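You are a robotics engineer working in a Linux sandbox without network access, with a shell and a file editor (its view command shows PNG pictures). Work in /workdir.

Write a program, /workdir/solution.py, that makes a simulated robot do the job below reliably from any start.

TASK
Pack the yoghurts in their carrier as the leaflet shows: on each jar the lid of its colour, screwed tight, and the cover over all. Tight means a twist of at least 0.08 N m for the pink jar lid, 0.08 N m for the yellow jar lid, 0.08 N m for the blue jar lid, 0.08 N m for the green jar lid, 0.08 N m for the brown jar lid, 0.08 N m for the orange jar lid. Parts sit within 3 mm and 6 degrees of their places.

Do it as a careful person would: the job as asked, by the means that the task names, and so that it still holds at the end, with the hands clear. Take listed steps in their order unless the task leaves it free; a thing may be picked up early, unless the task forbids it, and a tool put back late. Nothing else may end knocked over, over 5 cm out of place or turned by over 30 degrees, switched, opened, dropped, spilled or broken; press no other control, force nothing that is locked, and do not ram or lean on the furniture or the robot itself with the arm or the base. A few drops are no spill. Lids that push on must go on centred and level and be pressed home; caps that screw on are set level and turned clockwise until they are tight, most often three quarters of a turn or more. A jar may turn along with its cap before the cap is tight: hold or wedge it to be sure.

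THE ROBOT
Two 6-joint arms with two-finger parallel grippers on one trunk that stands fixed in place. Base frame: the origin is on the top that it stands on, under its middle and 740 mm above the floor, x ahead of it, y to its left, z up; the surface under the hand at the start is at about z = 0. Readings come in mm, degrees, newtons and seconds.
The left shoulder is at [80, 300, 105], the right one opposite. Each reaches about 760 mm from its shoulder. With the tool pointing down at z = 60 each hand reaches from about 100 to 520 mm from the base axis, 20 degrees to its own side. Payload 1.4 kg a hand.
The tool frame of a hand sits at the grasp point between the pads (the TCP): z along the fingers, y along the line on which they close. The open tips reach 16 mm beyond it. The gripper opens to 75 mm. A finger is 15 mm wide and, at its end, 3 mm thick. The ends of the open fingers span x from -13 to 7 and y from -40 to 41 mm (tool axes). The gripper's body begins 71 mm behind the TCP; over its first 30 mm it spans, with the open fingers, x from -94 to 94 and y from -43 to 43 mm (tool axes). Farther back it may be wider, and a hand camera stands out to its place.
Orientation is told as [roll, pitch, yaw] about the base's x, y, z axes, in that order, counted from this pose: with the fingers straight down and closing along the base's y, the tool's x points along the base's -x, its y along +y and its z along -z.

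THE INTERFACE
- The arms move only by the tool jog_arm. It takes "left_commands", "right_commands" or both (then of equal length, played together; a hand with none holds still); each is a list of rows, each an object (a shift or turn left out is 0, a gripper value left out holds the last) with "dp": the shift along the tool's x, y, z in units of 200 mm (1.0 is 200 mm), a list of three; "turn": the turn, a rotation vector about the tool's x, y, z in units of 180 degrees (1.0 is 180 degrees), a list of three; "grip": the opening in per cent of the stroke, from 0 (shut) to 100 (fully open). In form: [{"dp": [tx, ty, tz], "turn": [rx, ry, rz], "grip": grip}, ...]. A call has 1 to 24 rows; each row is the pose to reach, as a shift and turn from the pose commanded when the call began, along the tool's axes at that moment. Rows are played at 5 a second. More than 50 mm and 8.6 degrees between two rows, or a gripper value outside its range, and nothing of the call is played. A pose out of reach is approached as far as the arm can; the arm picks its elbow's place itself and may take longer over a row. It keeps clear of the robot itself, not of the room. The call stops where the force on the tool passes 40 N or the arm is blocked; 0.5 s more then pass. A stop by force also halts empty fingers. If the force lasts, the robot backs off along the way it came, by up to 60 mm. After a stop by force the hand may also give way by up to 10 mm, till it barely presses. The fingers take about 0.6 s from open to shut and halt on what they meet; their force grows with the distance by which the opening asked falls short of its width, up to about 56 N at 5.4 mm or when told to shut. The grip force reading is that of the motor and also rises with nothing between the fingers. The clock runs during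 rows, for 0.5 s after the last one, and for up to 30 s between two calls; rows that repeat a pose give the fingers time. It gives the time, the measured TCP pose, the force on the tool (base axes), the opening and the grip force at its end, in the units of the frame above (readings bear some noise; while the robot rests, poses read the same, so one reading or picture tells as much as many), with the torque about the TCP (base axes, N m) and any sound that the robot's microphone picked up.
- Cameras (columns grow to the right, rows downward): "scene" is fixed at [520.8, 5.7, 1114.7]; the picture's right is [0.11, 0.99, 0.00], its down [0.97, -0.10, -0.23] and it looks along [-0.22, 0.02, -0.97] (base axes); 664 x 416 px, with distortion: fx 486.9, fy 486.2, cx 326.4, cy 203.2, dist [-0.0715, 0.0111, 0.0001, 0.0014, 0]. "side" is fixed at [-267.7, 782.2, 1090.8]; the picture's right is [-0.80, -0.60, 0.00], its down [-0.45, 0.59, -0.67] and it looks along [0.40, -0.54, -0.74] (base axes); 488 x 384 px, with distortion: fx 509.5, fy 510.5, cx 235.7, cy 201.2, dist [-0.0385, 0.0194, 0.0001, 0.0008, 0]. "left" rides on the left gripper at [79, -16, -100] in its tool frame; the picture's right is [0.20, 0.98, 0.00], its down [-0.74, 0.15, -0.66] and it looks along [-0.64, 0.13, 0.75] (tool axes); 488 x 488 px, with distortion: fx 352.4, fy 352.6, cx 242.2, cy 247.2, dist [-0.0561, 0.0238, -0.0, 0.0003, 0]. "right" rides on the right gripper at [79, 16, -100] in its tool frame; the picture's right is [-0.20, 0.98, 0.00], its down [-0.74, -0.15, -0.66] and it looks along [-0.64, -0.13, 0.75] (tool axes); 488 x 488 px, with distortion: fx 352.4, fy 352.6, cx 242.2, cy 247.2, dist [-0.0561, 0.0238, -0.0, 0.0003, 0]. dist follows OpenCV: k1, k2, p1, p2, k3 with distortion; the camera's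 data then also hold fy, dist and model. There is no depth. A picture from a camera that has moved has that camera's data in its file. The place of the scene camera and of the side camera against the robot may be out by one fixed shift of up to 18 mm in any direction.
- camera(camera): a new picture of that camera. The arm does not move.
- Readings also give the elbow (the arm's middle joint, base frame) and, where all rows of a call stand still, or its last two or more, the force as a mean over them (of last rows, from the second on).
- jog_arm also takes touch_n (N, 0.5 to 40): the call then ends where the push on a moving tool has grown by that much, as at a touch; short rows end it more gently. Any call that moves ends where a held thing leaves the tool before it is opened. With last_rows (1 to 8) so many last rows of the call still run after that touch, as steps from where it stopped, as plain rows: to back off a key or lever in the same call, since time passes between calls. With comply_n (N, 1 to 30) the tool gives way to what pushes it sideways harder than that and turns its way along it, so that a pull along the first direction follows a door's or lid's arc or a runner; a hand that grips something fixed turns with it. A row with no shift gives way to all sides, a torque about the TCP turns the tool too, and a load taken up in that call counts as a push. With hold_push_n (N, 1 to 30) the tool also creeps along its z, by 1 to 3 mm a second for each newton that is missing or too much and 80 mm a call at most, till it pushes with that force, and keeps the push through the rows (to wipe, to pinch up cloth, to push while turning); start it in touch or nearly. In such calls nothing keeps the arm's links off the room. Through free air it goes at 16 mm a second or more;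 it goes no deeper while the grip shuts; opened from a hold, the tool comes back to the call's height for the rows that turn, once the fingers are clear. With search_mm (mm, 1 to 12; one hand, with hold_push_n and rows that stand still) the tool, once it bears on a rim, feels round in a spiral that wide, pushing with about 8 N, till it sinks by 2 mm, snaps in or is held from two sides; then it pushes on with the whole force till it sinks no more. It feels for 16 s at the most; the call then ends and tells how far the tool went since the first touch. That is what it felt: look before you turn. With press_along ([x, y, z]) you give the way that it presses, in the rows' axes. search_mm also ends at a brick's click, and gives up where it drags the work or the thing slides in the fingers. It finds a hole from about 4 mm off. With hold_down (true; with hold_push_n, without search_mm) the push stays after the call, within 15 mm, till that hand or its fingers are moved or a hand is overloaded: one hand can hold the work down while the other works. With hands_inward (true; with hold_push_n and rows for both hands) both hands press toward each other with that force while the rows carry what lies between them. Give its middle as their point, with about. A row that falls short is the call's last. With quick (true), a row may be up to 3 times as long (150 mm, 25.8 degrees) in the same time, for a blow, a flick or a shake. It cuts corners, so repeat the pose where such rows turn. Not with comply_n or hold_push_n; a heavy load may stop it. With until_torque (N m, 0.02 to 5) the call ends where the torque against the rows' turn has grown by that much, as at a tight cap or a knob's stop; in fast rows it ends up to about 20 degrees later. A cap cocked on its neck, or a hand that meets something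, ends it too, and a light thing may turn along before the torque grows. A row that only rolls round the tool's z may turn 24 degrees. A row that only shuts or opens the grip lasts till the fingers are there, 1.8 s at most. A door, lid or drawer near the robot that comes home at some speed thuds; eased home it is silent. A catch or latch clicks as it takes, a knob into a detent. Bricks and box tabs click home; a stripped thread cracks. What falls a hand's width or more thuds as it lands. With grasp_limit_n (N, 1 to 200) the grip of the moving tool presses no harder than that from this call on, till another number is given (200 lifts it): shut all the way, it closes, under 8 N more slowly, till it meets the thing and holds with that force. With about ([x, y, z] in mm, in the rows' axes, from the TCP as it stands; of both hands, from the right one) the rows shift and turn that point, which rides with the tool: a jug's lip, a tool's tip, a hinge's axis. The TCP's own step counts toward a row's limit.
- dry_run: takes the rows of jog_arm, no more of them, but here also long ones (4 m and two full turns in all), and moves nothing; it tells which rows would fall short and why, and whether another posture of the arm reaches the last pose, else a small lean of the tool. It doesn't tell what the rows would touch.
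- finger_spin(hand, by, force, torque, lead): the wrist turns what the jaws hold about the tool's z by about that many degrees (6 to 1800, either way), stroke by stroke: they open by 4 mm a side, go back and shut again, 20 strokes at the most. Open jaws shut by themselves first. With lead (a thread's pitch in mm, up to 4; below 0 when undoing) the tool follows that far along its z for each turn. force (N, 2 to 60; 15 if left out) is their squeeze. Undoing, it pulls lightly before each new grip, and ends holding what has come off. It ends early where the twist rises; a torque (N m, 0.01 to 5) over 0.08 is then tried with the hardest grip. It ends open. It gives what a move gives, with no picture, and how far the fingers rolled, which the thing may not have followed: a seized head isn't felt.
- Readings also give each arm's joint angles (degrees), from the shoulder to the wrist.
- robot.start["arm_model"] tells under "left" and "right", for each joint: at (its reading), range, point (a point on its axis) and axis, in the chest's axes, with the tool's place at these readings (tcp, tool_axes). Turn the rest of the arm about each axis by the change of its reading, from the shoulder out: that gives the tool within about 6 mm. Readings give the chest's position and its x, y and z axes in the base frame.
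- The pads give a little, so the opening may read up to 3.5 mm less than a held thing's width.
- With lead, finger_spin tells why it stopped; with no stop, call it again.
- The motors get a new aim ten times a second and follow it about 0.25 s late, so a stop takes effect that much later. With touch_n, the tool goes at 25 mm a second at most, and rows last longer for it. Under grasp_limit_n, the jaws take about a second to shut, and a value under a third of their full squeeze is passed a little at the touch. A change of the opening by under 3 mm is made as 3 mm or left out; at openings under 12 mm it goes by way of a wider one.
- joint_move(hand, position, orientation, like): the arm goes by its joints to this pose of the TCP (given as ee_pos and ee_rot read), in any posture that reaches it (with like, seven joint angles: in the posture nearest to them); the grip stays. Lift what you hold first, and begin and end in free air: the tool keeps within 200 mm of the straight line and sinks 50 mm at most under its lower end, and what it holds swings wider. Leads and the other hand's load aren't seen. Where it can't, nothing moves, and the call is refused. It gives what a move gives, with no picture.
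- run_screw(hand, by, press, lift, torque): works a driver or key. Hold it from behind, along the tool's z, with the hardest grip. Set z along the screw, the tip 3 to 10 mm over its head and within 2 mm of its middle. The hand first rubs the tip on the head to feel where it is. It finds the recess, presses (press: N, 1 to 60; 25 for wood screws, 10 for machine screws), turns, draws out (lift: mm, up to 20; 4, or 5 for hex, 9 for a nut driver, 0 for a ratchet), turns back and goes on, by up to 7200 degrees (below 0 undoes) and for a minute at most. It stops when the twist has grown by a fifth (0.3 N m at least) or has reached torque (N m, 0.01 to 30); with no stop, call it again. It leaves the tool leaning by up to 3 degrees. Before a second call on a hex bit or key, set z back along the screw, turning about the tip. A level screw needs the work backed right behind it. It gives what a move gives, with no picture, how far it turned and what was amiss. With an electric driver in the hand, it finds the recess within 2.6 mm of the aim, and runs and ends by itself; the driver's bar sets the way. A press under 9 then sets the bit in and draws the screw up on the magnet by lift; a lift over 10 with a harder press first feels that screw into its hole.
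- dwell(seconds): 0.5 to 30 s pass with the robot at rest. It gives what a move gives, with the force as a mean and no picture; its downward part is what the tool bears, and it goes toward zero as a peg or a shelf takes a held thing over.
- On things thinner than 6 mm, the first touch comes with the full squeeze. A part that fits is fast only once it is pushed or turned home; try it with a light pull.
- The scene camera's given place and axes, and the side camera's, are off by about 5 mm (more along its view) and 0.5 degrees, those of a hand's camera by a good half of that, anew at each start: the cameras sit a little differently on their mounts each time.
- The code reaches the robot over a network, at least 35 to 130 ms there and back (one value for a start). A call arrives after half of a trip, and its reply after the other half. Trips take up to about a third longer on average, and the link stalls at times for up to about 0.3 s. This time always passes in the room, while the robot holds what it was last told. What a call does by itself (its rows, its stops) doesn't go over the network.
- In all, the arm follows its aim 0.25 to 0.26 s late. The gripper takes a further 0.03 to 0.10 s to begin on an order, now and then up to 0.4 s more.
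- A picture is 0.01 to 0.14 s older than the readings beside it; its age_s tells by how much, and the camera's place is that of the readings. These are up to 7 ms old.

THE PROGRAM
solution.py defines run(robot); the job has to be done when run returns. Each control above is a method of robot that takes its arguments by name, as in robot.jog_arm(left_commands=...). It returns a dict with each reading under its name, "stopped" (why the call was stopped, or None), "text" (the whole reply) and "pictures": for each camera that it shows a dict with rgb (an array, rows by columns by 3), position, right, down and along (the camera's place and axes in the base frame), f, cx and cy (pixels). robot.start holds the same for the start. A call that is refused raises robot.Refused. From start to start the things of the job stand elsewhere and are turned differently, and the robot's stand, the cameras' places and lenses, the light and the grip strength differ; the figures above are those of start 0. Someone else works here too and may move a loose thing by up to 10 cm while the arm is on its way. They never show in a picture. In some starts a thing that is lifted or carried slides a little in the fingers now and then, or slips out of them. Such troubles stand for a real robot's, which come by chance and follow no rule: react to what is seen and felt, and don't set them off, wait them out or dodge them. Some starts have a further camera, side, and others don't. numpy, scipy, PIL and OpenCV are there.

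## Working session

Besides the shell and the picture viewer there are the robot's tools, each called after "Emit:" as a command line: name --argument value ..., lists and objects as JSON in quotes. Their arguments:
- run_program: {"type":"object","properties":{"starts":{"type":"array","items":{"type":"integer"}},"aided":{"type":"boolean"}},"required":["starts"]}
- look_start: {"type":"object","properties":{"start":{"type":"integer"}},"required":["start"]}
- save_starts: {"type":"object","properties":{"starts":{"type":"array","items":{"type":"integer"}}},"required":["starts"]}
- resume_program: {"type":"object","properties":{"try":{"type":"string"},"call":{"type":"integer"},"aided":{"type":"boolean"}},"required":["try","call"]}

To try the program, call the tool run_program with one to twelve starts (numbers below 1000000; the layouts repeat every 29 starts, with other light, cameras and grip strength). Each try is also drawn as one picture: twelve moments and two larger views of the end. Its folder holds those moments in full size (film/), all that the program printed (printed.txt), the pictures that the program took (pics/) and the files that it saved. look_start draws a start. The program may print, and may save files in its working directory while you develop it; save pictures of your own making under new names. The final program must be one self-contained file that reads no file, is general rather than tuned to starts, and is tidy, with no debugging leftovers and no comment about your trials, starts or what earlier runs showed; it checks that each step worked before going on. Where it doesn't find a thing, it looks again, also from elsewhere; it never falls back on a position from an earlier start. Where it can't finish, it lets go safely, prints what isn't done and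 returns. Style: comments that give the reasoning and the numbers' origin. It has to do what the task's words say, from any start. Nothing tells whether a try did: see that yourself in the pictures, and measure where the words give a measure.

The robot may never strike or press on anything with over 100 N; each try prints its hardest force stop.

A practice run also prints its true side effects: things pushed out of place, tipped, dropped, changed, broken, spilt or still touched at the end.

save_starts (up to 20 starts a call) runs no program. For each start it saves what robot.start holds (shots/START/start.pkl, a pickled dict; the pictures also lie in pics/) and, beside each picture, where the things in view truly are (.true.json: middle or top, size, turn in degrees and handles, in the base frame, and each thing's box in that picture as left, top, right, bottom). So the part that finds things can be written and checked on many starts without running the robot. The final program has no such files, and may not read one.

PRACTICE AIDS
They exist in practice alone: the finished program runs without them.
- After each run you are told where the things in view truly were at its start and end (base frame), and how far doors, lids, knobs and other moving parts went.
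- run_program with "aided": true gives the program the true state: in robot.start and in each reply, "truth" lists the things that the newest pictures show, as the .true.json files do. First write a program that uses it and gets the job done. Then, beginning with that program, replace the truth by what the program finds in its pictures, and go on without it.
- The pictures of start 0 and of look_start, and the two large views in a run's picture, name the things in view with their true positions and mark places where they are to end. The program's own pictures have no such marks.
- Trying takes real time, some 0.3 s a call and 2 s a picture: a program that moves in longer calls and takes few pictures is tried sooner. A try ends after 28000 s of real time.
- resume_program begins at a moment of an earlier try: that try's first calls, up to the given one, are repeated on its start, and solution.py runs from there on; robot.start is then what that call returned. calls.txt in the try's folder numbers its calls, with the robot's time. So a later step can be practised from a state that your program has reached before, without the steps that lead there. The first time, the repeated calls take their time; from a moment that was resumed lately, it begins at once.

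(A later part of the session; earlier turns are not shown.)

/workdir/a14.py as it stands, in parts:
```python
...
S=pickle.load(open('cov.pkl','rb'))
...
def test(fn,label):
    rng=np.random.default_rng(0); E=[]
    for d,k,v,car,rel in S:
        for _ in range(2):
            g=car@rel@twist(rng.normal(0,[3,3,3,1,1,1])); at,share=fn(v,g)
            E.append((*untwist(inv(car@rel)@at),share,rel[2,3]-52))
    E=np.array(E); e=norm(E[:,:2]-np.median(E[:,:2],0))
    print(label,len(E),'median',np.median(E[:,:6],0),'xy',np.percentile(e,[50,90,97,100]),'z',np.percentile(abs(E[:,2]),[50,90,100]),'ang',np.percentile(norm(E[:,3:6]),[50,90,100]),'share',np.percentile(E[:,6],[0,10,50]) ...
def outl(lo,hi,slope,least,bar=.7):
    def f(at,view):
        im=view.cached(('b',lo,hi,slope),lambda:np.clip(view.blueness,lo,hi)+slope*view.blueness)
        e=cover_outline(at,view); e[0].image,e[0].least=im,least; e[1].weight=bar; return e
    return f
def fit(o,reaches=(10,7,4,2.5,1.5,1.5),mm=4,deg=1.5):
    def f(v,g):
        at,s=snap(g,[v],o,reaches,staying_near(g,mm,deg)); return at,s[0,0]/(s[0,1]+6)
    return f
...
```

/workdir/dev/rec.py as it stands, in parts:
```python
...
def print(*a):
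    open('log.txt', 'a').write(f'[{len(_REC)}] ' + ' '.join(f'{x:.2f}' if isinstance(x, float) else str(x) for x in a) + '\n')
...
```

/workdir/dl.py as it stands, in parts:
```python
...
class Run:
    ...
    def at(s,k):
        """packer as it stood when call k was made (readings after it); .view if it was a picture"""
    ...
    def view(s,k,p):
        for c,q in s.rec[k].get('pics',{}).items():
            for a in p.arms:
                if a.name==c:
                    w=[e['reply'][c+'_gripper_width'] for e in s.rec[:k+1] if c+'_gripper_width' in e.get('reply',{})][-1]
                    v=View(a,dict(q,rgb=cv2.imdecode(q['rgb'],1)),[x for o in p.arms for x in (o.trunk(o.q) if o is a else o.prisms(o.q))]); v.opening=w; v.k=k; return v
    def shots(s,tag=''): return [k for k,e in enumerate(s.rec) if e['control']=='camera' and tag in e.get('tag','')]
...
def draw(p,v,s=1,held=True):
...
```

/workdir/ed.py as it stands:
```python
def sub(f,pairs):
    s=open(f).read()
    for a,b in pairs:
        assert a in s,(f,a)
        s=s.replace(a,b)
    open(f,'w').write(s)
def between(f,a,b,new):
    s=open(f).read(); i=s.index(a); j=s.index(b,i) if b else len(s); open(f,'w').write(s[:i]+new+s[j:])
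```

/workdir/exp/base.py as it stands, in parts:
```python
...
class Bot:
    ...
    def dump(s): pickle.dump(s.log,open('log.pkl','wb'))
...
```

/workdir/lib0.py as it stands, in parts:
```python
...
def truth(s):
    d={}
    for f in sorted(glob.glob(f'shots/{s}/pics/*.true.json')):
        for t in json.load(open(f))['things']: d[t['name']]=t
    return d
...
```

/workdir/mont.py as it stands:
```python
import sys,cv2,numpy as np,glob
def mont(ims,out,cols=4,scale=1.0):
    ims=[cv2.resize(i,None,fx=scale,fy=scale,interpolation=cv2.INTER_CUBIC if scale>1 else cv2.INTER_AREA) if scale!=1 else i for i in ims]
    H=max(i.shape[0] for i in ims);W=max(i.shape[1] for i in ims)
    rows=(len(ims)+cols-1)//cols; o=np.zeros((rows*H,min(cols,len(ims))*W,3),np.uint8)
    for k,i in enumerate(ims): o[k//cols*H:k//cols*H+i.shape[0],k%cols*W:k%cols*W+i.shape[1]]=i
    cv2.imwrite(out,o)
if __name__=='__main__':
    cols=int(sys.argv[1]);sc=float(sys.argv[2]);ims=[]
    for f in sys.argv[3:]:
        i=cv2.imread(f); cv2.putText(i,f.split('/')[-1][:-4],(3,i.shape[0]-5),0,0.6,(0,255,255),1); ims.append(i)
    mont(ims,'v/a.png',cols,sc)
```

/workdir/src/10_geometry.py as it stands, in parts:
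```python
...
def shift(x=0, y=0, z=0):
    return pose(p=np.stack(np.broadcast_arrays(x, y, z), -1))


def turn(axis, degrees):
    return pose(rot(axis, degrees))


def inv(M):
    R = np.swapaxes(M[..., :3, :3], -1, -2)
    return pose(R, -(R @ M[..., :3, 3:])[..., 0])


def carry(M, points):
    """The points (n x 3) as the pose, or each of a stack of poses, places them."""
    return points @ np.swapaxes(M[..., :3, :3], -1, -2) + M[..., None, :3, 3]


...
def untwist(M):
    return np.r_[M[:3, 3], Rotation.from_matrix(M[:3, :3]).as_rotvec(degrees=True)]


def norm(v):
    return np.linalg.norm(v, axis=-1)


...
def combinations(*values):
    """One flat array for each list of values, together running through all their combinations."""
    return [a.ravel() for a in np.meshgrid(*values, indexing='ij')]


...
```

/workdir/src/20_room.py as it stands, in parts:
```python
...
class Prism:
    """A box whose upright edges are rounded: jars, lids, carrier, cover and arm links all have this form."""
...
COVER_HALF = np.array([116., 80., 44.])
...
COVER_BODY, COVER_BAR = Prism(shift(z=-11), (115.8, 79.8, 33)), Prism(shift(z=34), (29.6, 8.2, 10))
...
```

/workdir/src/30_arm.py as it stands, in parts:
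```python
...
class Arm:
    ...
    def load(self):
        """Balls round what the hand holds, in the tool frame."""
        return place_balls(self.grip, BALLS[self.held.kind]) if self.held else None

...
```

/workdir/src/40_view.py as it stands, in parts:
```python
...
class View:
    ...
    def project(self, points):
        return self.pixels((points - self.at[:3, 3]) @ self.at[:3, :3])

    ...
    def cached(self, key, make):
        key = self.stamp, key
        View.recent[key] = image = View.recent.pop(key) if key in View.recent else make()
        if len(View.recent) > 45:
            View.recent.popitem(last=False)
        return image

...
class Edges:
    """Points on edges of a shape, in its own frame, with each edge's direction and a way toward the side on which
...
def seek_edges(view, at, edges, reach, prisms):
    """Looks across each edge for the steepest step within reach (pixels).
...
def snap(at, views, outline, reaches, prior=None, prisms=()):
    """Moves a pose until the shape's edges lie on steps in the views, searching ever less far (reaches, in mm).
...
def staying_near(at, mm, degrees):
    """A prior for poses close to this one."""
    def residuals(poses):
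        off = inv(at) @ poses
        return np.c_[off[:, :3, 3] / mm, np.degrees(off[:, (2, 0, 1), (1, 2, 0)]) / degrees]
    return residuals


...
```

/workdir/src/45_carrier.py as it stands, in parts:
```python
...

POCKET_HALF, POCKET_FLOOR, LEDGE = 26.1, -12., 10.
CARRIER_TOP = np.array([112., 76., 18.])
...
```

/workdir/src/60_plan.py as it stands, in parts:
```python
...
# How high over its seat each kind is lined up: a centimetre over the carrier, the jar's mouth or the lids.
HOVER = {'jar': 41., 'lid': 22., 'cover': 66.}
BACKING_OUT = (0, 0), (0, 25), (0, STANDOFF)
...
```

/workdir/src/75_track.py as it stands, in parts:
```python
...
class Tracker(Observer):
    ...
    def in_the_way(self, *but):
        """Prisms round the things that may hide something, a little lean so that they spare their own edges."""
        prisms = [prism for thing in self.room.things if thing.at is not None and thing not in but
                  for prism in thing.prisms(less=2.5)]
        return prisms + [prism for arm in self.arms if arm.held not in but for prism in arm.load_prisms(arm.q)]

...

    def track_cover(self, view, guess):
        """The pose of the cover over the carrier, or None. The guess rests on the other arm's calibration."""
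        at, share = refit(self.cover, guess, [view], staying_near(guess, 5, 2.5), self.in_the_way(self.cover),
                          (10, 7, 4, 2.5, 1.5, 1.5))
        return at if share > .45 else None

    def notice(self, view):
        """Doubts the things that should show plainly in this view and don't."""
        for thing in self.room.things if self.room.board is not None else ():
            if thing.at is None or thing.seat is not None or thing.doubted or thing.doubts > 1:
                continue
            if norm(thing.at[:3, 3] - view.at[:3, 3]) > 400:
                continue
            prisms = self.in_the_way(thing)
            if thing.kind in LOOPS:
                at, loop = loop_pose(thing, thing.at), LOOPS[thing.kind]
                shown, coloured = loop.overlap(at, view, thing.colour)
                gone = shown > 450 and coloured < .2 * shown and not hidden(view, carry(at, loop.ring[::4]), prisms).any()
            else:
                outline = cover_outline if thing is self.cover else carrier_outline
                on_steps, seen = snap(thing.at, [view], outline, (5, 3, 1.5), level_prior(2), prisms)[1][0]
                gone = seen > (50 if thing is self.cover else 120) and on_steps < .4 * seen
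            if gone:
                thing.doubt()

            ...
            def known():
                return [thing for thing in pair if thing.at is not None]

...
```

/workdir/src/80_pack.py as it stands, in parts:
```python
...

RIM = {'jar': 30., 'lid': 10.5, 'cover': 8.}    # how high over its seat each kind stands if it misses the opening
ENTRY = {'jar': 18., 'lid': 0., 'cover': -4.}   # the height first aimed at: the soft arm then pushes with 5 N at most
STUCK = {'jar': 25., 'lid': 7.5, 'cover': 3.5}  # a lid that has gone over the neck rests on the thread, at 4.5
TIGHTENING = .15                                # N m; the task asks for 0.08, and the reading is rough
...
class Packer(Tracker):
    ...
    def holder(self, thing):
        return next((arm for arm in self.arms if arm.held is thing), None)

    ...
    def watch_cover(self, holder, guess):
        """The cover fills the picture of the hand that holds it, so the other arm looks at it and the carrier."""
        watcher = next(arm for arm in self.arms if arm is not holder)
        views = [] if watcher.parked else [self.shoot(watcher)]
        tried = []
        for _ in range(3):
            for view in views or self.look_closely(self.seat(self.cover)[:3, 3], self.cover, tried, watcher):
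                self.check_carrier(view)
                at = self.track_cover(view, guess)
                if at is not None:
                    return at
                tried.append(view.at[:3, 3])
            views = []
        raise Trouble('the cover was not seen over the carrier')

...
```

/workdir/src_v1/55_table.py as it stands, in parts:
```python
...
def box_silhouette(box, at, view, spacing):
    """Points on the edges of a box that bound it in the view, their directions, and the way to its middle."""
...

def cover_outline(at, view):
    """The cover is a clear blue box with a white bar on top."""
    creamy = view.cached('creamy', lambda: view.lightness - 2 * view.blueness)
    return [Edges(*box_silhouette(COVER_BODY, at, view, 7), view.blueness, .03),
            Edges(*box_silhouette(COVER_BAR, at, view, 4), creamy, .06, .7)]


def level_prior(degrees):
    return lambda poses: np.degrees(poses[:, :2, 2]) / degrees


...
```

```bash
cd /workdir && cat dl.py mock.py a14.py ed.py; ls; ls -d 0*/ 2>/dev/null | head -50
```

```text
"""offline loader"""
import glob,pickle,sys,time,os
for _f in sorted(glob.glob('/workdir/src/*.py')): exec(compile(open(_f).read(),_f,'exec'))
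from mont import mont
np.set_printoptions(precision=2,suppress=True,linewidth=220)
class FakeRobot:
    Refused=Exception
    def __init__(s,start): s.start=start
def load_rec(f):
    out=[]
    with open(f,'rb') as h:
        while True:
            try: e=pickle.load(h)
            except EOFError: return out
            out+=e if isinstance(e,list) else [e]
class Run:
    def __init__(s,d):
        s.dir=d if '/' in d else glob.glob('/workdir/runs/'+d)[0]; s.rec=load_rec(s.dir+'/rec.pkl')
    def at(s,k):
        """packer as it stood when call k was made (readings after it); .view if it was a picture"""
        p=Packer(FakeRobot(s.rec[0]['reply'])); p.truth={}
        for e in s.rec[:k+1]:
            if 'reply' in e:
                p.link.readings.update(e['reply'])
                for t in e['reply'].get('truth') or []: p.truth[t['name']]=t
        st=s.rec[k]['state']; p.by={t.name:t for t in p.room.things}
        for a in p.arms:
            a.__dict__.update(st['arms'][a.name]); a.held=a.held and p.by[a.held]
        for n,v in st['things'].items(): t=p.by[n]; t.at,t.seat,t.doubted,t.doubts=v
        p.room.board,p.room.wall,p.room.leaflets=st['room']
        p.view=s.view(k,p); return p
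    def view(s,k,p):
        for c,q in s.rec[k].get('pics',{}).items():
            for a in p.arms:
                if a.name==c:
                    w=[e['reply'][c+'_gripper_width'] for e in s.rec[:k+1] if c+'_gripper_width' in e.get('reply',{})][-1]
                    v=View(a,dict(q,rgb=cv2.imdecode(q['rgb'],1)),[x for o in p.arms for x in (o.trunk(o.q) if o is a else o.prisms(o.q))]); v.opening=w; v.k=k; return v
    def shots(s,tag=''): return [k for k,e in enumerate(s.rec) if e['control']=='camera' and tag in e.get('tag','')]
def bgr(v): return np.ascontiguousarray(v.rgb[...,::-1])
def dots(im,uv,c=(0,0,255),s=1,r=1):
    for p in np.reshape(uv,(-1,2)):
        if np.isfinite(p).all() and abs(p).max()<5000: cv2.circle(im,tuple(int(x) for x in np.round(((p+.5)*s-.5)*16)),int(16*r),c,-1,cv2.LINE_AA,4)
    return im
def big(im,s): return cv2.resize(im,None,fx=s,fy=s,interpolation=cv2.INTER_CUBIC)
def draw(p,v,s=1,held=True):
    im=big(bgr(v),s)
    for t in p.room.things:
        at=t.at
        for a in p.arms:
            if a.held is t and held: at=a.tool@a.grip
        if at is None: continue
        for e in (carrier_outline if t.kind=='carrier' else outline_of(t))(at,v):
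            if len(e.points): dots(im,v.project(carry(at,e.points)),(0,0,255) if t.kind!='carrier' else (255,0,0),s,.8)
    cv2.putText(im,str(v.k),(3,18),0,.6,(0,255,255),2); return im
"""kinematic mock: vision replaced by belief; checks planner and control flow"""
from dl import *
import json,traceback
class Mock:
    class Refused(Exception): pass
    def __init__(s,start):
        s.start=start; s.r={k:v for k,v in start.items() if k!='pictures'}; s.n=0; s.rows=0; s.pics=0
        s.cmd={h:pose(Rotation.from_euler('xyz',s.r[h+'_ee_rot'],degrees=True).as_matrix()@DOWN,s.r[h+'_ee_pos']) for h in('left','right')}; s.turned=0
    def out(s,stop=None):
        s.n+=1
        for h,M in s.cmd.items(): s.r[h+'_ee_pos']=M[:3,3].copy(); s.r[h+'_ee_rot']=Rotation.from_matrix(M[:3,:3]@DOWN).as_euler('xyz',degrees=True)
        return dict(s.r,stopped=stop,text='')
    def jog_arm(s,left_commands=None,right_commands=None,**k):
        h='left' if left_commands else 'right'; rows=left_commands or right_commands; assert 1<=len(rows)<=24; M0=s.cmd[h]; last=np.eye(4); s.rows+=len(rows)
        for r in rows:
            D=twist(np.r_[200*np.array(r.get('dp',[0,0,0])),180*np.array(r.get('turn',[0,0,0]))]); d=untwist(inv(last)@D); last=D
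            if norm(d[:3])>50 or norm(d[3:])>8.6: raise s.Refused(f'row too long {d}')
            prev=s.cmd[h]; s.cmd[h]=M0@D
            if 'grip' in r: s.r[h+'_gripper_width']=r['grip']*.75 or s.width
            if 'until_torque' in k:
                s.turned+=7.5; s.cmd[h][2,3]=M0[2,3]-.08*len(rows)*.5
                if s.turned>450: s.cmd[h]=prev; return s.out('torque')
        return s.out()
    def joint_move(s,**k): return s.out()
    def camera(s,camera): s.pics+=1; return dict(pictures={camera:s.start['pictures'][camera]})
def shut(self,arm,thing):
    grasp=inv(thing.at)@arm.tool; self.link.robot.width={'jar':49.9,'lid':47.6,'cover':(16 if abs(grasp[1,1])>.7 else 59)}[thing.kind]; return _shut(self,arm,thing)
_shut=Packer.shut; Packer.shut=shut; Packer.track_cover=lambda s,v,g:g; Mock.dry_run=lambda s,**k:dict(text='')
for n in('track','track_carrier','track_held'): setattr(Packer,n,lambda *a,**k:True)
Packer.notice=lambda *a:None
import dl; dl.refit=lambda t,at,*a,**k:(at,1.); dl.find_pot=lambda t,p,v:(1,t.at); Packer.locate=lambda *a,**k:[]; dl.best_views=lambda v,*a:v; dl.fit_cover=lambda at,*a,**k:(1,at); dl.print=lambda *a:(a[0].startswith('   ') if isinstance(a[0],str) else 0) or LOG.append('' if any(str(a[0])[-9:] in x for x in LOG) else f'[{str(a[0])[-28:]}]')
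def layout(n):
    start=pickle.load(open(f'shots/{n}/start.pkl','rb')); T={}
    for f in glob.glob(f'shots/{n}/pics/*.true.json'):
        j=json.load(open(f)); T.update({t['name']:t for t in (j if isinstance(j,list) else j['things'])})
    p=Packer(Mock(start)); room=p.room; P=lambda t:pose(rot(2,t['yaw']),t['centre'])
    room.board=pose(rot(2,wrap(T['jar board']['yaw'],90)),T['jar board']['centre']) if 'jar board' in T else shift(322,-24,6); room.wall=shift(y=room.board[1,3]-462)
    room.leaflets=[shift(T[k]['centre'][0]-96,T[k]['centre'][1]) if k in T else shift(room.board[0,3]+235,room.board[1,3]+y) for k,y in(('carton leaflet',-220),('yoghurt leaflet',220))]
    known=pickle.load(open('poses.pkl','rb')).get(n%29,{}) if os.path.exists('poses.pkl') else {}
    for t in room.things:
        x=T.get({'jar':f'{t.colour} yoghurt jar','lid':f'{t.colour} jar lid','cover':'carrier cover','carrier':'yoghurt carrier'}[t.kind])
        if t.name in known: t.at=known[t.name]
        elif x:
            t.at=P(x)
            if x['tilt']>4:
                c=np.array(x['centre'])-room.board[:3,3]; az=(0 if c[0]>0 else 180) if abs(c[0])-170>abs(c[1])-400 else 90*np.sign(c[1])
                t.at=pose(rot(2,az)@rot(1,x['tilt']),x['centre'])
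    y=heading(p.carrier.at); p.carrier.at=p.carrier.at@turn(2,wrap(y+70,180)-70-y)
    for a in p.arms: a.landmark=p.carrier.at
    return p
def say(name,f):
    g=getattr(Packer,name)
    def h(self,*a,**k): LOG.append(f(self,*a)); return g(self,*a,**k)
    setattr(Packer,name,h)
LOG=[]
say('take',lambda s,arm,t,g,v:f'{arm.name[0]}{np.degrees(np.arctan2(g[2,0],-g[2,2])):.0f}')
say('set_down',lambda s,arm,at:f'>({at[0,3]:.0f},{at[1,3]:.0f},t{tilt(at):.0f})')
if __name__=='__main__':
  for n in map(int,sys.argv[1:]):
    p=layout(n); t0=time.time(); p.wake(); out=[]
    for t in (*p.jars.values(),*p.lids.values(),*([p.cover] if hasattr(p,'seat_cover') else [])):
        if t.at is None: out.append(t.name+' ?'); continue
        p.link.robot.turned=0; LOG.clear(); at=t.at; ok=p.pack(t); out.append((t.colour or 'C')[:2]+':'+''.join(LOG)+('' if ok else f' FAIL {at[:3,3].round()} {tilt(at):.0f}'))
    r=p.link.robot; print(n,' '.join(out),f'| {time.time()-t0:.0f}s',flush=True)
from dl import *
import dl
def make():
    S=[]
    for d in sorted(glob.glob('runs/015_start*')):
        R=Run('./'+d)
        for k in R.shots('watch_cover')[:16:2]:
            p=R.at(k); v=p.view; C,T=p.truth['yoghurt carrier'],p.truth['carrier cover']
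            if not p.track_carrier(v) or T['tilt']>2: continue
            y=C['yaw']+180*round((heading(p.carrier.at)-C['yaw'])/180)
            rel=pose(rot(2,wrap(T['yaw']-y,180)),(np.array(T['centre'])-C['centre'])@rot(2,y))
            p.link=None
            S.append((d[9:],k,v,p.carrier.at,rel))
            v.arm.link=None
    return S
if not os.path.exists('cov.pkl'):
    S=make()
    for s in S: s[2].stamp=None; s[2].arm.held=None
    pickle.dump(S,open('cov.pkl','wb'))
S=pickle.load(open('cov.pkl','rb'))
for s in S: s[2].stamp=object()
def test(fn,label):
    rng=np.random.default_rng(0); E=[]
    for d,k,v,car,rel in S:
        for _ in range(2):
            g=car@rel@twist(rng.normal(0,[3,3,3,1,1,1])); at,share=fn(v,g)
            E.append((*untwist(inv(car@rel)@at),share,rel[2,3]-52))
    E=np.array(E); e=norm(E[:,:2]-np.median(E[:,:2],0))
    print(label,len(E),'median',np.median(E[:,:6],0),'xy',np.percentile(e,[50,90,97,100]),'z',np.percentile(abs(E[:,2]),[50,90,100]),'ang',np.percentile(norm(E[:,3:6]),[50,90,100]),'share',np.percentile(E[:,6],[0,10,50]),'bad',(e>4).mean().round(3),flush=True); return E
def outl(lo,hi,slope,least,bar=.7):
    def f(at,view):
        im=view.cached(('b',lo,hi,slope),lambda:np.clip(view.blueness,lo,hi)+slope*view.blueness)
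        e=cover_outline(at,view); e[0].image,e[0].least=im,least; e[1].weight=bar; return e
    return f
def fit(o,reaches=(10,7,4,2.5,1.5,1.5),mm=4,deg=1.5):
    def f(v,g):
        at,s=snap(g,[v],o,reaches,staying_near(g,mm,deg)); return at,s[0,0]/(s[0,1]+6)
    return f
if __name__=='__main__':
    test(fit(cover_outline),'old')
    for lo,hi,sl in (0,.2,.1),(-.05,.15,0),(0,.15,0),(.03,.2,.1),(0,.3,0):
        test(fit(outl(lo,hi,sl,.02)),f'{lo} {hi} {sl}')
def sub(f,pairs):
    s=open(f).read()
    for a,b in pairs:
        assert a in s,(f,a)
        s=s.replace(a,b)
    open(f,'w').write(s)
def between(f,a,b,new):
    s=open(f).read(); i=s.index(a); j=s.index(b,i) if b else len(s); open(f,'w').write(s[:i]+new+s[j:])
__pycache__
a1.py
a10.py
a11.py
a12.py
a13.py
a14.py
a2.py
a3.py
a4.py
a5.py
a6.py
a7.py
a8.py
a9.py
build.sh
cal.pkl
col.pkl
cov.pkl
dev
dl.py
dryrows.pkl
ed.py
exp
heldset.py
lib0.py
m200.png
m201.png
m202.png
m203.png
m204.png
m205.png
m206.png
m207.png
mock.py
mont.py
o1.txt
o2.txt
pics
runs
shots
solution.py
src
src_v1
start0
t1.py
t10.py
t11.py
t12.py
t13.py
t14.py
t15.py
t16.py
t2.py
t3.py
t4.py
t5.py
t6.py
t6b.py
t7.py
t8.py
t9.py
v
```

```bash
cd /workdir && cat > a15.py <<'E'
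from a14 import *
import dl
# residual per edge at the true pose: tells the true dims
def res(v,at,lo=-.05,hi=.15):
    o=outl(lo,hi,0,.02)(at,v); out=[]
    for j,e in enumerate(o):
        d=norm(at[:3,3]-v.at[:3,3]); far=4*v.focal[0]/d
        pts,steps,nor,good=seek_edges(v,at,e,far,[])
        miss=((steps-v.project(carry(at,pts)))*nor).sum(-1)*d/v.focal[0]
        out+=[(j,*p,m) for p,m,g in zip(pts,miss,good) if g]
    return np.array(out)
A=np.concatenate([res(v,car@rel) for d,k,v,car,rel in S])
for j,lab in (0,'body'),(1,'bar'):
    a=A[A[:,0]==j]; zs=np.unique(a[:,3].round(1)); top,bot=zs.max(),zs.min()
    for l,m in ('top',abs(a[:,3]-top)<.2),('bot',abs(a[:,3]-bot)<.2),('vert',(abs(a[:,3]-top)>.2)&(abs(a[:,3]-bot)>.2)):
        print(lab,l,m.sum(),np.percentile(a[m,4],[10,25,50,75,90]))
E=test(fit(outl(-.05,.15,0,.02)),'clip')
for i in range(0,len(E),2): print(S[i//2][0],S[i//2][1],E[i],E[i+1][:3])
E
time python3 a15.py
```

```text
body top 1373 [-0.75 -0.02  0.8   1.68  3.  ]
body bot 2478 [-0.34  0.49  1.16  1.83  2.41]
body vert 747 [0.74 1.53 2.52 3.58 4.5 ]
bar top 72 [-0.03  0.07  0.26  0.53  0.84]
bar bot 697 [-1.09 -0.49 -0.08  0.23  0.57]
bar vert 156 [-0.32  0.15  0.73  1.16  1.55]
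clip 122 median [-2.01  1.38 -1.3   0.07  0.03 -0.18] xy [1.07 3.5  4.43 7.94] z [1.38 3.32 5.49] ang [0.78 1.97 2.61] share [0.38 0.72 0.81] bad 0.057
start1 107 [-2.62  1.32 -1.19 -0.28  0.22 -0.68  0.85 76.  ] [-2.54  1.38 -1.26]
start1 117 [-3.69  1.38 -3.17  0.48 -0.5  -0.17  0.89 18.  ] [-3.43  1.26 -2.69]
start1 123 [-2.64  1.33 -2.21  0.1  -0.21 -0.22  0.88 19.  ] [-2.78  1.21 -2.25]
start1 129 [-3.28  1.05 -2.35  0.19  0.32  0.01  0.88 20.  ] [-3.12  1.   -1.52]
start1 151 [-1.59  1.58 -0.77  1.06 -0.19  0.47  0.68 63.  ] [-2.28  2.42 -1.51]
start1 159 [-1.29  1.52 -0.57 -0.18  0.21  0.43  0.85 19.  ] [-1.24  1.55 -0.64]
start10 154 [-3.49  0.74 -1.37 -1.12  0.49 -0.24  0.67 76.  ] [-4.    0.81 -1.68]
start10 163 [-3.48  0.92 -1.3   0.39 -0.21  0.2   0.89 68.  ] [-3.31  0.98 -1.3 ]
start10 172 [-0.66 -2.81  1.89 -0.3   1.03  0.38  0.71 16.  ] [-0.71 -2.91  2.07]
start10 179 [-5.66  1.72 -3.91 -0.07  0.03 -0.56  0.82 10.  ] [-4.22  0.66 -1.65]
start10 197 [-6.23  2.49 -5.2  -0.61  0.61  0.57  0.78 12.  ] [-6.63  2.57 -5.49]
start11 113 [-1.85  2.04 -0.9  -0.05  2.42  0.14  0.87 77.  ] [-1.95  2.11 -0.96]
start11 121 [-1.13  1.78 -1.56  0.01 -0.43  0.22  0.77 18.  ] [-1.22  1.67 -1.48]
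start11 128 [-1.7   1.13 -1.55  0.02 -0.38  0.18  0.75 19.  ] [-1.68  0.98 -1.44]
start11 135 [-1.36  1.69 -1.26  0.16 -0.33  0.01  0.79 18.  ] [-1.51  1.65 -1.35]
start11 142 [-1.86  2.04 -1.26  0.15 -0.24 -0.13  0.77 18.  ] [-1.95  1.97 -1.22]
start11 148 [-1.76  2.56 -1.85  0.3  -0.43 -0.34  0.86  0.  ] [-1.81  2.7  -1.87]
start13 115 [-2.    2.16 -0.39 -0.29  1.39 -0.2   0.87 75.  ] [-2.55  2.71 -0.89]
start13 124 [-1.98  2.21 -0.82  0.7   0.52 -0.2   0.82 65.  ] [-2.03  2.26 -0.81]
start13 131 [-1.49  2.61 -1.91  0.01 -0.48 -0.01  0.81  0.  ] [-1.74  2.24 -1.68]
start13 138 [-1.36  1.44 -1.46  0.27  0.03 -0.31  0.82  1.  ] [-1.56  1.61 -1.56]
start13 145 [-1.17  1.95 -1.73  0.08 -1.2  -0.89  0.79  2.  ] [-1.31  2.17 -1.87]
start13 152 [-1.87  1.97 -2.13  0.15 -0.4  -0.36  0.8   1.  ] [-1.68  2.07 -2.15]
start14 115 [-3.12  1.12 -2.25  0.51  0.48 -0.39  0.68 76.  ] [-3.25  1.25 -4.46]
start14 124 [-4.09  1.29 -1.68 -0.68  2.12 -0.35  0.84 69.  ] [-3.92  1.18 -1.63]
start14 131 [-4.68  2.94 -2.75 -1.7   0.7   0.01  0.56 15.  ] [-3.4   1.53 -1.52]
start14 357 [ 1.44  0.16  0.05 -1.58  0.04  0.04  0.76 77.  ] [-0.35  0.6  -2.83]
start14 367 [ 0.72  0.98 -0.56  0.05 -0.47 -0.11  0.8  17.  ] [ 0.58  0.86 -0.36]
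start14 374 [-0.64 -2.23  3.61 -1.78 -0.36 -1.88  0.75 18.  ] [ 0.45 -0.8   0.84]
start14 381 [ 1.65  1.73 -1.86  1.43  0.1   0.07  0.82 20.  ] [ 1.19  1.81 -1.94]
start14 386 [ 0.39  0.73 -0.07 -1.18 -1.67 -0.58  0.75  2.  ] [ 1.46  1.33 -2.52]
start2 112 [-3.02  0.49 -1.11 -0.45  0.4  -0.2   0.85 76.  ] [-2.91  0.48 -1.26]
start2 121 [-2.85  1.1  -1.93  0.65  1.07 -0.23  0.81 61.  ] [-2.55  1.02 -1.35]
start2 127 [-0.85  0.13  0.05  1.14  1.51 -0.02  0.81 62.  ] [-1.65  1.52 -0.82]
start2 134 [-1.78  1.56 -1.51 -0.21 -0.07 -0.84  0.83  0.  ] [-1.8   1.41 -1.23]
start2 141 [-1.28  1.33 -0.56  0.33  0.73 -0.33  0.82  2.  ] [-1.15  1.22 -0.36]
start2 148 [-1.41  1.69 -2.21 -2.21  0.1  -0.78  0.83  7.  ] [-1.32  1.42 -1.62]
start2 157 [-1.01  0.89 -0.7   0.37  0.36 -0.59  0.83 19.  ] [-0.95  0.86 -0.68]
start2 163 [-2.05  2.11 -1.78 -0.39 -0.17 -0.94  0.89  0.  ] [-2.    2.03 -1.69]
start4 110 [-1.51  3.26 -0.68 -0.15  0.75 -0.11  0.74 76.  ] [-1.31  3.21 -0.59]
start4 120 [-2.1   1.91 -1.38  0.4  -0.12 -0.11  0.77 19.  ] [-2.03  1.8  -1.24]
start4 127 [-2.16  4.02 -3.58  0.21 -1.97 -0.32  0.77 18.  ] [-2.26  4.02 -3.64]
start4 134 [-1.52  1.76 -0.95  0.11 -0.15 -0.06  0.72 18.  ] [-1.58  1.8  -1.01]
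start4 141 [-2.05  2.44 -1.75  0.08  0.46 -0.01  0.74 20.  ] [-2.09  2.41 -1.72]
start4 147 [-1.26  2.36 -2.01  0.39 -0.5  -0.03  0.81  0.  ] [-1.28  2.17 -1.94]
start7 116 [-2.97  0.92 -0.19  0.14  1.42 -0.74  0.84 76.  ] [-2.96  0.91 -0.18]
start7 124 [-1.31  0.15  0.08  0.51 -0.32 -0.45  0.76 17.  ] [-1.45  0.37  0.06]
start7 129 [-1.3   0.26 -0.37  0.31 -0.11 -0.74  0.77 16.  ] [-1.15  0.36 -0.28]
start7 135 [-2.29 -0.28  0.11  0.06 -0.38 -0.37  0.8  18.  ] [-2.28 -0.09  0.07]
start7 148 [-2.01  0.65 -0.45  0.38 -0.11 -0.21  0.81 18.  ] [-1.82  0.67 -0.29]
start7 154 [-2.65  1.24 -1.97 -0.16 -0.25  0.09  0.87  0.  ] [-2.71  1.5  -2.07]
start8 113 [-2.55 -0.07 -0.38 -1.44  0.07 -0.17  0.73 74.  ] [2.81 7.69 3.34]
start8 123 [-2.36  0.45 -0.77  1.04 -0.1  -0.16  0.82 14.  ] [-2.43  0.43 -0.76]
start8 132 [-2.12  0.73 -0.86  0.27  0.18 -0.13  0.8  17.  ] [-2.36  0.84 -1.09]
start8 147 [-2.34  0.81 -1.06 -0.1   0.41  0.08  0.84 21.  ] [-2.16  0.74 -0.91]
start8 154 [-1.87  0.22 -0.32 -1.19 -0.07  0.38  0.83 10.  ] [-2.15  0.33 -0.72]
start8 172 [-2.95  1.24 -1.28  0.2   0.35 -0.04  0.84 14.  ] [-2.95  1.31 -1.22]
start9 109 [-6.07  3.03 -3.48 -1.11 -0.27  0.05  0.92 77.  ] [-6.5   3.29 -3.7 ]
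start9 119 [-5.34  2.46 -4.11 -0.01  0.25 -0.16  0.78 20.  ] [-5.47  2.43 -4.18]
start9 129 [-4.53  2.79 -3.42 -0.21  0.79 -0.06  0.82 11.  ] [-4.28  2.39 -2.79]
start9 149 [-2.69  0.97 -0.96  0.13  0.69  0.25  0.81 10.  ] [-3.25  1.35 -1.22]
real	0m8.647s
user	0m8.432s
sys	0m0.387s
```

```bash
cd /workdir && cat > a16.py <<'E'
from a14 import *
import dl
def outl2(a,c,zt,zb,lo=-.05,hi=.15,both=0,bar=.7,wb=1):
    box=Prism(shift(z=-11+(zb-zt)/2),(115.8-a,79.8-a,33-(zt+zb)/2))
    def f(at,view):
        im=view.cached(('b',lo,hi),lambda:np.clip(view.blueness,lo,hi))
        e=cover_outline(at,view); e[1].weight=bar
        p,al,inw=box_silhouette(box,at,view,7); vert=al[:,2]==1; p[vert,:2]-=c*np.sign(p[vert,:2])
        low=p[:,2]<box.at[2,3]-box.half[2]+.1
        return [Edges(p[~low],al[~low],inw[~low],im,.02),Edges(p[low],al[low],inw[low],im,.02,wb),e[1]]
    return f
if __name__=='__main__':
  for k in (0,0,0,0),(.8,1,0,0),(.8,1,.5,.5),(1.2,1,0,0),(1.2,.5,0,0),(1.6,.5,0,0),(1,1.5,0,0):
    test(fit(outl2(*k)),str(k))
  for lo,hi in (-.1,.15),(-.15,.15),(-.05,.1),(-.05,.25),(-.02,.12):
    test(fit(outl2(1,1,0,0,lo,hi)),str((lo,hi)))
  for bar,wb in (1.5,1),(1,.5),(1.5,.5):
    test(fit(outl2(1,1,0,0,bar=bar,wb=wb)),str((bar,wb)))
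E
time python3 a16.py
```

```text
(0, 0, 0, 0) 122 median [-2.01  1.38 -1.3   0.07  0.03 -0.18] xy [1.07 3.5  4.43 7.94] z [1.38 3.32 5.49] ang [0.78 1.97 2.61] share [0.38 0.72 0.81] bad 0.057
(0.8, 1, 0, 0) 122 median [-0.46  0.38 -0.31  0.   -0.11 -0.14] xy [0.78 2.22 4.29 9.77] z [0.54 2.66 4.22] ang [0.77 1.93 2.57] share [0.37 0.71 0.83] bad 0.049
(0.8, 1, 0.5, 0.5) 122 median [ 0.04 -0.07  0.14  0.11 -0.06 -0.14] xy [0.74 2.05 3.96 5.67] z [0.45 1.98 4.17] ang [0.7  1.92 2.67] share [0.42 0.72 0.84] bad 0.025
(1.2, 1, 0, 0) 122 median [ 0.2  -0.14  0.09  0.02 -0.13 -0.11] xy [ 0.77  2.47  4.37 10.05] z [0.44 2.17 3.58] ang [0.75 1.92 2.48] share [0.4  0.7  0.83] bad 0.057
(1.2, 0.5, 0, 0) 122 median [ 0.05 -0.15 -0.03  0.05 -0.12 -0.13] xy [0.72 2.3  4.11 9.99] z [0.46 2.16 3.54] ang [0.77 1.99 2.54] share [0.39 0.74 0.84] bad 0.041
(1.6, 0.5, 0, 0) 122 median [ 0.76 -0.7   0.37  0.05 -0.17 -0.15] xy [ 0.71  2.96  4.61 10.48] z [0.62 1.87 3.83] ang [0.77 1.93 2.51] share [0.41 0.71 0.84] bad 0.049
(1, 1.5, 0, 0) 122 median [-0.1   0.12 -0.1  -0.02 -0.13 -0.11] xy [ 0.83  2.29  4.51 10.14] z [0.52 2.38 3.92] ang [0.79 1.91 2.47] share [0.39 0.69 0.81] bad 0.049
(-0.1, 0.15) 122 median [ 0.17  0.    0.15 -0.03 -0.12 -0.12] xy [0.86 2.98 5.44 7.43] z [0.41 2.32 5.65] ang [0.71 1.88 2.49] share [0.4  0.74 0.85] bad 0.082
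(-0.15, 0.15) 122 median [ 0.44 -0.16  0.35 -0.08 -0.13 -0.11] xy [0.86 3.46 6.29 7.66] z [0.45 2.42 5.84] ang [0.81 1.91 2.53] share [0.47 0.74 0.85] bad 0.09
(-0.05, 0.1) 122 median [ 0.36 -0.5   0.2  -0.   -0.16 -0.08] xy [ 0.87  3.59  5.   10.43] z [0.6  2.5  5.61] ang [0.75 1.84 2.55] share [0.29 0.64 0.81] bad 0.074
(-0.05, 0.25) 122 median [-0.18  0.2  -0.13 -0.02 -0.18 -0.14] xy [ 0.73  2.15  4.33 11.75] z [0.51 2.38 4.03] ang [0.74 1.88 2.54] share [0.4  0.73 0.84] bad 0.041
(-0.02, 0.12) 122 median [-0.21  0.02 -0.09  0.04 -0.17 -0.06] xy [0.85 2.58 4.57 9.52] z [0.65 2.58 4.04] ang [0.82 1.86 2.54] share [0.38 0.67 0.81] bad 0.057
(1.5, 1) 122 median [-0.25  0.16 -0.2   0.08 -0.14 -0.17] xy [0.81 2.22 4.58 9.87] z [0.47 2.17 3.83] ang [0.75 1.86 2.57] share [0.38 0.73 0.85] bad 0.057
(1, 0.5) 122 median [-0.06  0.01 -0.04 -0.07 -0.15 -0.11] xy [0.81 2.1  3.38 5.  ] z [0.5  2.12 3.84] ang [0.81 1.74 2.52] share [0.24 0.64 0.8 ] bad 0.016
(1.5, 0.5) 122 median [-0.2   0.01 -0.16 -0.02 -0.14 -0.13] xy [0.81 2.27 3.36 4.91] z [0.51 2.13 3.9 ] ang [0.81 1.85 2.57] share [0.24 0.65 0.81] bad 0.008
real	1m7.327s
user	1m6.289s
sys	0m1.219s
```

```bash
cd /workdir && python3 - <<'E'
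from ed import *
sub('src/45_carrier.py',[("POCKET_HALF, POCKET_FLOOR, LEDGE = 26.1, -12., 10.","POCKET_HALF, POCKET_FLOOR, LEDGE = 26.1, -12., 8.")])
between('src/55_table.py','def cover_outline','def level_prior','''def bar_edges(at, view):
    creamy = view.cached('creamy', lambda: view.lightness - 2 * view.blueness)
    return Edges(*box_silhouette(COVER_BAR, at, view, 4), creamy, .06)


def cover_outline(at, view):
    """The cover is a clear blue box with a white bar on top."""
    return [Edges(*box_silhouette(COVER_BODY, at, view, 7), view.blueness, .03, 1.4), bar_edges(at, view)]


def hovering_outline(at, view):
    """Over the carrier, the step from wood to white could pass for the cover's lower edge. So only what is bluer
    than white counts, which makes the cover look a millimetre smaller all round."""
    image = view.cached('bluer', lambda: np.clip(view.blueness, -.05, .15))
    points, along, inward = box_silhouette(Prism(COVER_BODY.at, COVER_BODY.half - (1.1, 1.1, .2)), at, view, 7)
    lower = points[:, 2] < 1 - COVER_HALF[2]
    return [bar_edges(at, view)] + [Edges(points[part], along[part], inward[part], image, .02, weight)
                                    for part, weight in ((lower, .5), (~lower, 1))]


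''')
sub('src/55_table.py',[("view.blueness, .03, 1.4), bar_edges(at, view)]","view.blueness, .03), bar_edges(at, view, .7)]"),("def bar_edges(at, view):","def bar_edges(at, view, weight):"),("creamy, .06)","creamy, .06, weight)"),("return [bar_edges(at, view)] + [Edges(points[part], along[part], inward[part], image, .02, weight)\n                                    for","return [bar_edges(at, view, 1.3)] + [Edges(points[part], along[part], inward[part], image, .02, weight)\n                                         for")])
between('src/75_track.py','    def track_cover','    def notice','''    def track_cover(self, view, guess, swing_axis=None):
        """The pose of the cover over the carrier, or None. The guess rests on the other arm's calibration, and
        the cover may have swung between that arm's pads."""
        def fit(start):
            at, support = snap(start, [view], hovering_outline, (10, 7, 4, 2.5, 1.5, 1.5), staying_near(start, 4, 1.5),
                               self.in_the_way(self.cover))
            return support[0, 0] / (support[0, 1] + 6), at

        share, at = fit(guess)
        if share < .65 and swing_axis is not None:
            swings = swing_axis @ shift(*combinations((-10, 0, 10), [0], (0, 7))) @ turn(1, np.c_[[-12, -6, 0, 6, 12]])
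            fits = [fit(start) for start in (swings @ inv(swing_axis) @ guess).reshape(-1, 4, 4)]
            share, at = max([(share + .05, at)] + fits, key=lambda fit: fit[0])
        return at if share > .45 else None

''')
sub('src/60_plan.py',[("'cover': 66.}","'cover': 68.}")])
sub('src/80_pack.py',[("'cover': 8.}    #","'cover': 10.}   #"),("'cover': 3.5}  #","'cover': 4.}   #"),
("at = self.track_cover(view, guess)","at = self.track_cover(view, guess, holder.tool if holder.held else None)")])
E
cat > a17.py <<'E'
from a14 import *
test(fit(hovering_outline),'hov')
E
python3 a17.py
cat > mkposes.py <<'E'
from dl import *
P=pickle.load(open('poses.pkl','rb')) if os.path.exists('poses.pkl') else {}
for d in sys.argv[1:]:
    R=Run('./'+d); n=int(d.split('start')[1])%29
    k=[k for k,e in enumerate(R.rec) if k and 'survey' not in e.get('tag','survey')][0]
    st=R.rec[k]['state']; P[n]={a:v[0] for a,v in st['things'].items() if v[0] is not None}; P[n]['room']=st['room']
    print(n,k,len(P[n]))
pickle.dump(P,open('poses.pkl','wb'))
E
ls runs; python3 mkposes.py runs/015_start* runs/013_start{0,6,12}
```

```text
hov 122 median [-0.41  0.07 -0.02  0.11 -0.01 -0.25] xy [0.84 2.04 3.44 5.35] z [0.49 1.88 4.22] ang [0.87 1.82 2.58] share [0.12 0.69 0.79] bad 0.025
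003_start0
004_start0
004_start16
005_start16
006_start16
007_start16
008_start16
009_start1
010_start1
011_start15
011_start19
011_start23
012_start11
012_start13
012_start14
012_start17
012_start22
012_start25
012_start27
012_start9
013_start0
013_start12
013_start6
014_start0
014_start1
015_start1
015_start10
015_start11
015_start13
015_start14
015_start2
015_start4
015_start7
015_start8
015_start9
1 67 15
10 110 15
11 70 15
13 69 15
14 73 15
2 71 15
4 70 15
7 73 15
8 72 15
9 67 15
0 121 15
6 75 15
12 70 15
```

```bash
cd /workdir && python3 - <<'E'
from ed import *
sub('mock.py',[("    for t in room.things:\n        x=T.get","    if 'room' in known: room.board,room.wall,room.leaflets=known['room']\n    for t in room.things:\n        x=T.get"),("Packer.track_cover=lambda s,v,g:g","Packer.track_cover=lambda s,v,g,*a:g")])
E
(timeout 560 python3 mock.py 0 1 2 4 6 7 8 > o1.txt 2>&1 &) ; timeout 560 python3 mock.py 9 10 11 12 13 14 > o2.txt 2>&1; sleep 20; cat o1.txt o2.txt
```

```text
0 pi:l15 ye:r-15 bl:l-30 gr:r-45 br:r-15 or:r0 pi:r-40 ye:r-30 bl:r-20 gr:r-40 br:r-20 or:r-10 C:l-30 | 7s
1 pi:l15 ye:r-30 bl:l-45 gr:r-45 br:l-15 or:[o way to take the orange jar] FAIL [ 374. -408.   40.] 53 pi:l-40 ye:r-30 bl:r-20 gr:r-40 br:r-40 or:l-30 C:l-30 | 8s
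2 pi:l0 ye:r-15 bl:r-15 gr:[no way to take the green jar] FAIL [ 584. -258.   42.] 54 br:l45>(140,95,t0)l0 or:r-15 pi:l-40 ye:r-20 bl:r-50 gr:l-30 br:r-20 or:r0>(115,-80,t0)r-10 C:l-24 | 8s
4 pi:l0 ye:r-90>(265,-205,t90)r-60 bl:l-15 gr:l-45 br:l0 or:[o way to take the orange jar] FAIL [571. 152.  22.] 90 pi:l-20 ye:r-50 bl:[ no way to take the blue lid] FAIL [ 180. -324.   24.] 25 gr:r-30 br:r-20 or:r-20 C:l-30 | 8s
6 pi:l0 ye:r-30 bl:r-15 gr:r-45 br:l0 or:r-45 pi:r-40 ye:l-20 bl:r-50 gr:l-20 br:r-20 or:l-30 C:l-30 | 7s
7 pi:l0 ye:r60>(290,-130,t90)r-60 bl:r-15 gr:r-45 br:l0 or:r-15 pi:l-30 ye:r-20 bl:l-20 gr:r-30 br:r-20 or:r-10 C:l-24 | 6s
8 pi:l-15 ye:r-75>(315,-280,t90)r-60 bl:l-45 gr:r-45 br:l-15 or:l-30 pi:l-20 ye:[o way to take the yellow lid] FAIL [ 187. -344.   21.] 23 bl:r-20 gr:r-40 br:r-50 or:r-10 C:l-24 | 9s
9 pi:[ no way to take the pink jar] FAIL [168. 400.  30.] 88 ye:l-45 bl:r-45 gr:l-45 br:l-15 or:r-45 pi:r0>(115,-80,t0)l-30 ye:l-30 bl:l-40 gr:r-50 br:r-50 or:r-30 C:l-30 | 10s
10 pi:l30>(115,-55,t0)l0 ye:r-45 bl:l-60 gr:r-90>(115,-55,t90)l-60 br:l0 or:r-15 pi:l-30 ye:r-30 bl:r10>(115,-80,t0)r-20 gr:r-30 br:r-40 or:l-30 C:l-24 | 9s
11 pi:l-15 ye:r-30 bl:l-30 gr:[no way to take the green jar] FAIL [ 484. -415.   38.] 51 br:l105>(265,370,t90)l-60 or:r0 pi:l-50 ye:l-20 bl:r-20 gr:r-30 br:r-50 or:r-10 C:l-30 | 10s
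12 pi:l-15 ye:r-45 bl:r-45 gr:r-75>(115,-55,t90)l-60 br:l30>(265,270,t0)l-15 or:r-15 pi:r-40 ye:r-30 bl:r-20 gr:r-20 br:r-20 or:r-10 C:l-30 | 11s
13 pi:l105>(265,245,t90)l45 ye:r-45 bl:l-30 gr:r-30 br:l75>(265,370,t90)l-45 or:r-15 pi:r-40 ye:r-50 bl:r-20 gr:r-30 br:r-20 or:r-10 C:l-30 | 9s
14 pi:l0 ye:l-45 bl:r-15 gr:[no way to take the green jar] FAIL [ 494. -406.   24.] 89 br:l0 or:l-45 pi:r-40 ye:l-30 bl:r-20 gr:r-30 br:r-20 or:r-10 C:l-30 | 10s
```

```bash
cd /workdir && cat > a18.py <<'E'
from dl import *
ims=[]
for n,c in (1,'orange'),(2,'green'),(4,'orange'),(9,'pink'),(11,'green'),(14,'green'):
    R=Run(f'015_start{n}')
    for k in R.shots('close '+c):
        p=R.at(k); im=draw(p,p.view); cv2.putText(im,f'{n} {c}',(60,18),0,.6,(0,0,255),2); ims.append(im)
    print(n,c,p.truth[c+' yoghurt jar'],'\n',p.jars[c].at,'\nboard',untwist(p.room.board),'wall',untwist(p.room.wall),[untwist(l) for l in p.room.leaflets])
mont(ims,'m208.png',4)
E
python3 a18.py
```

```text
1 orange {'name': 'orange yoghurt jar', 'centre': [377.0, -411.0, 41.0], 'size': [50.0, 50.0, 75.0], 'yaw': 151.0, 'tilt': 54, 'foot_top_z': [-2.0, 83.0]} 
 [[  -0.88   -0.3    -0.37  373.74]
 [   0.48   -0.52   -0.71 -408.49]
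 [   0.02   -0.8     0.6    40.14]
 [   0.      0.      0.      1.  ]] 
board [367.  28.   6.   0.   0.   0.] wall [ 367. -434.    0.    0.    0.    1.] [array([ 599., -192.,    0.,    0.,    0.,    1.]), array([611., 248.,   0.,   0.,   0.,   0.])]
2 green {'name': 'green yoghurt jar', 'centre': [587.0, -258.0, 45.0], 'size': [50.0, 50.0, 75.0], 'yaw': 120.0, 'tilt': 53, 'foot_top_z': [-6.0, 96.0]} 
 [[   0.42   -0.4     0.81  584.33]
 [   0.69    0.72   -0.01 -257.54]
 [  -0.58    0.57    0.58   41.72]
 [   0.      0.      0.      1.  ]] 
board [368.  25.   6.   0.   0.   0.] wall [ 368. -433.    0.    0.    0.    0.] [array([ 602., -195.,    0.,    0.,    0.,    0.]), array([606., 245.,   0.,   0.,   0.,   0.])]
4 orange {'name': 'orange yoghurt jar', 'centre': [573.0, 152.0, 25.0], 'size': [50.0, 50.0, 75.0], 'yaw': 54.0, 'tilt': 90, 'foot_top_z': [0.0, 50.0]} 
 [[  0.     0.76   0.64 571.49]
 [  0.    -0.64   0.76 151.94]
 [  1.     0.    -0.    22.4 ]
 [  0.     0.     0.     1.  ]] 
board [357.  40.   6.   0.   0.   0.] wall [ 357. -436.    0.    0.    0.    1.] [array([ 603., -180.,    0.,    0.,    0.,    0.]), array([599., 260.,   0.,   0.,   0.,   0.])]
9 pink {'name': 'pink yoghurt jar', 'centre': [172.0, 403.0, 25.0], 'size': [50.0, 50.0, 75.0], 'yaw': -76.0, 'tilt': 90, 'foot_top_z': [0.0, 50.0]} 
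 [[ -0.23  -0.02  -0.97 167.69]
 [  0.97  -0.01  -0.23 399.96]
 [ -0.01  -1.     0.03  30.24]
 [  0.     0.     0.     1.  ]] 
board [389.33  44.05   6.     0.     0.    -3.  ] wall [ 389.33 -433.95    0.      0.      0.      1.  ] [array([ 599.33, -175.95,    0.  ,    0.  ,    0.  ,   -1.  ]), array([601.33, 264.05,   0.  ,   0.  ,   0.  ,   0.  ])]
11 green {'name': 'green yoghurt jar', 'centre': [484.0, -411.0, 41.0], 'size': [50.0, 50.0, 75.0], 'yaw': -63.0, 'tilt': 51, 'foot_top_z': [-2.0, 84.0]} 
 [[  -0.6     0.71    0.36  484.5 ]
 [  -0.69   -0.23   -0.69 -414.8 ]
 [  -0.41   -0.66    0.63   37.89]
 [   0.      0.      0.      1.  ]] 
board [370.  23.   6.   0.   0.   0.] wall [ 370. -437.    0.    0.    0.    0.] [array([ 604., -197.,    0.,    0.,    0.,   -1.]), array([602., 243.,   0.,   0.,   0.,   0.])]
14 green {'name': 'green yoghurt jar', 'centre': [495.0, -405.0, 25.0], 'size': [50.0, 50.0, 75.0], 'yaw': 154.0, 'tilt': 90, 'foot_top_z': [0.0, 50.0]} 
 [[  -0.91   -0.03   -0.42  494.02]
 [   0.42    0.     -0.91 -405.64]
 [   0.03   -1.      0.01   23.9 ]
 [   0.      0.      0.      1.  ]] 
board [373.31  49.93   6.     0.     0.    -1.5 ] wall [ 373.31 -432.07    0.      0.      0.      0.  ] [array([ 601.31, -170.07,    0.  ,    0.  ,    0.  ,    0.  ]), array([597.31, 269.93,   0.  ,   0.  ,   0.  ,   1.  ])]
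```

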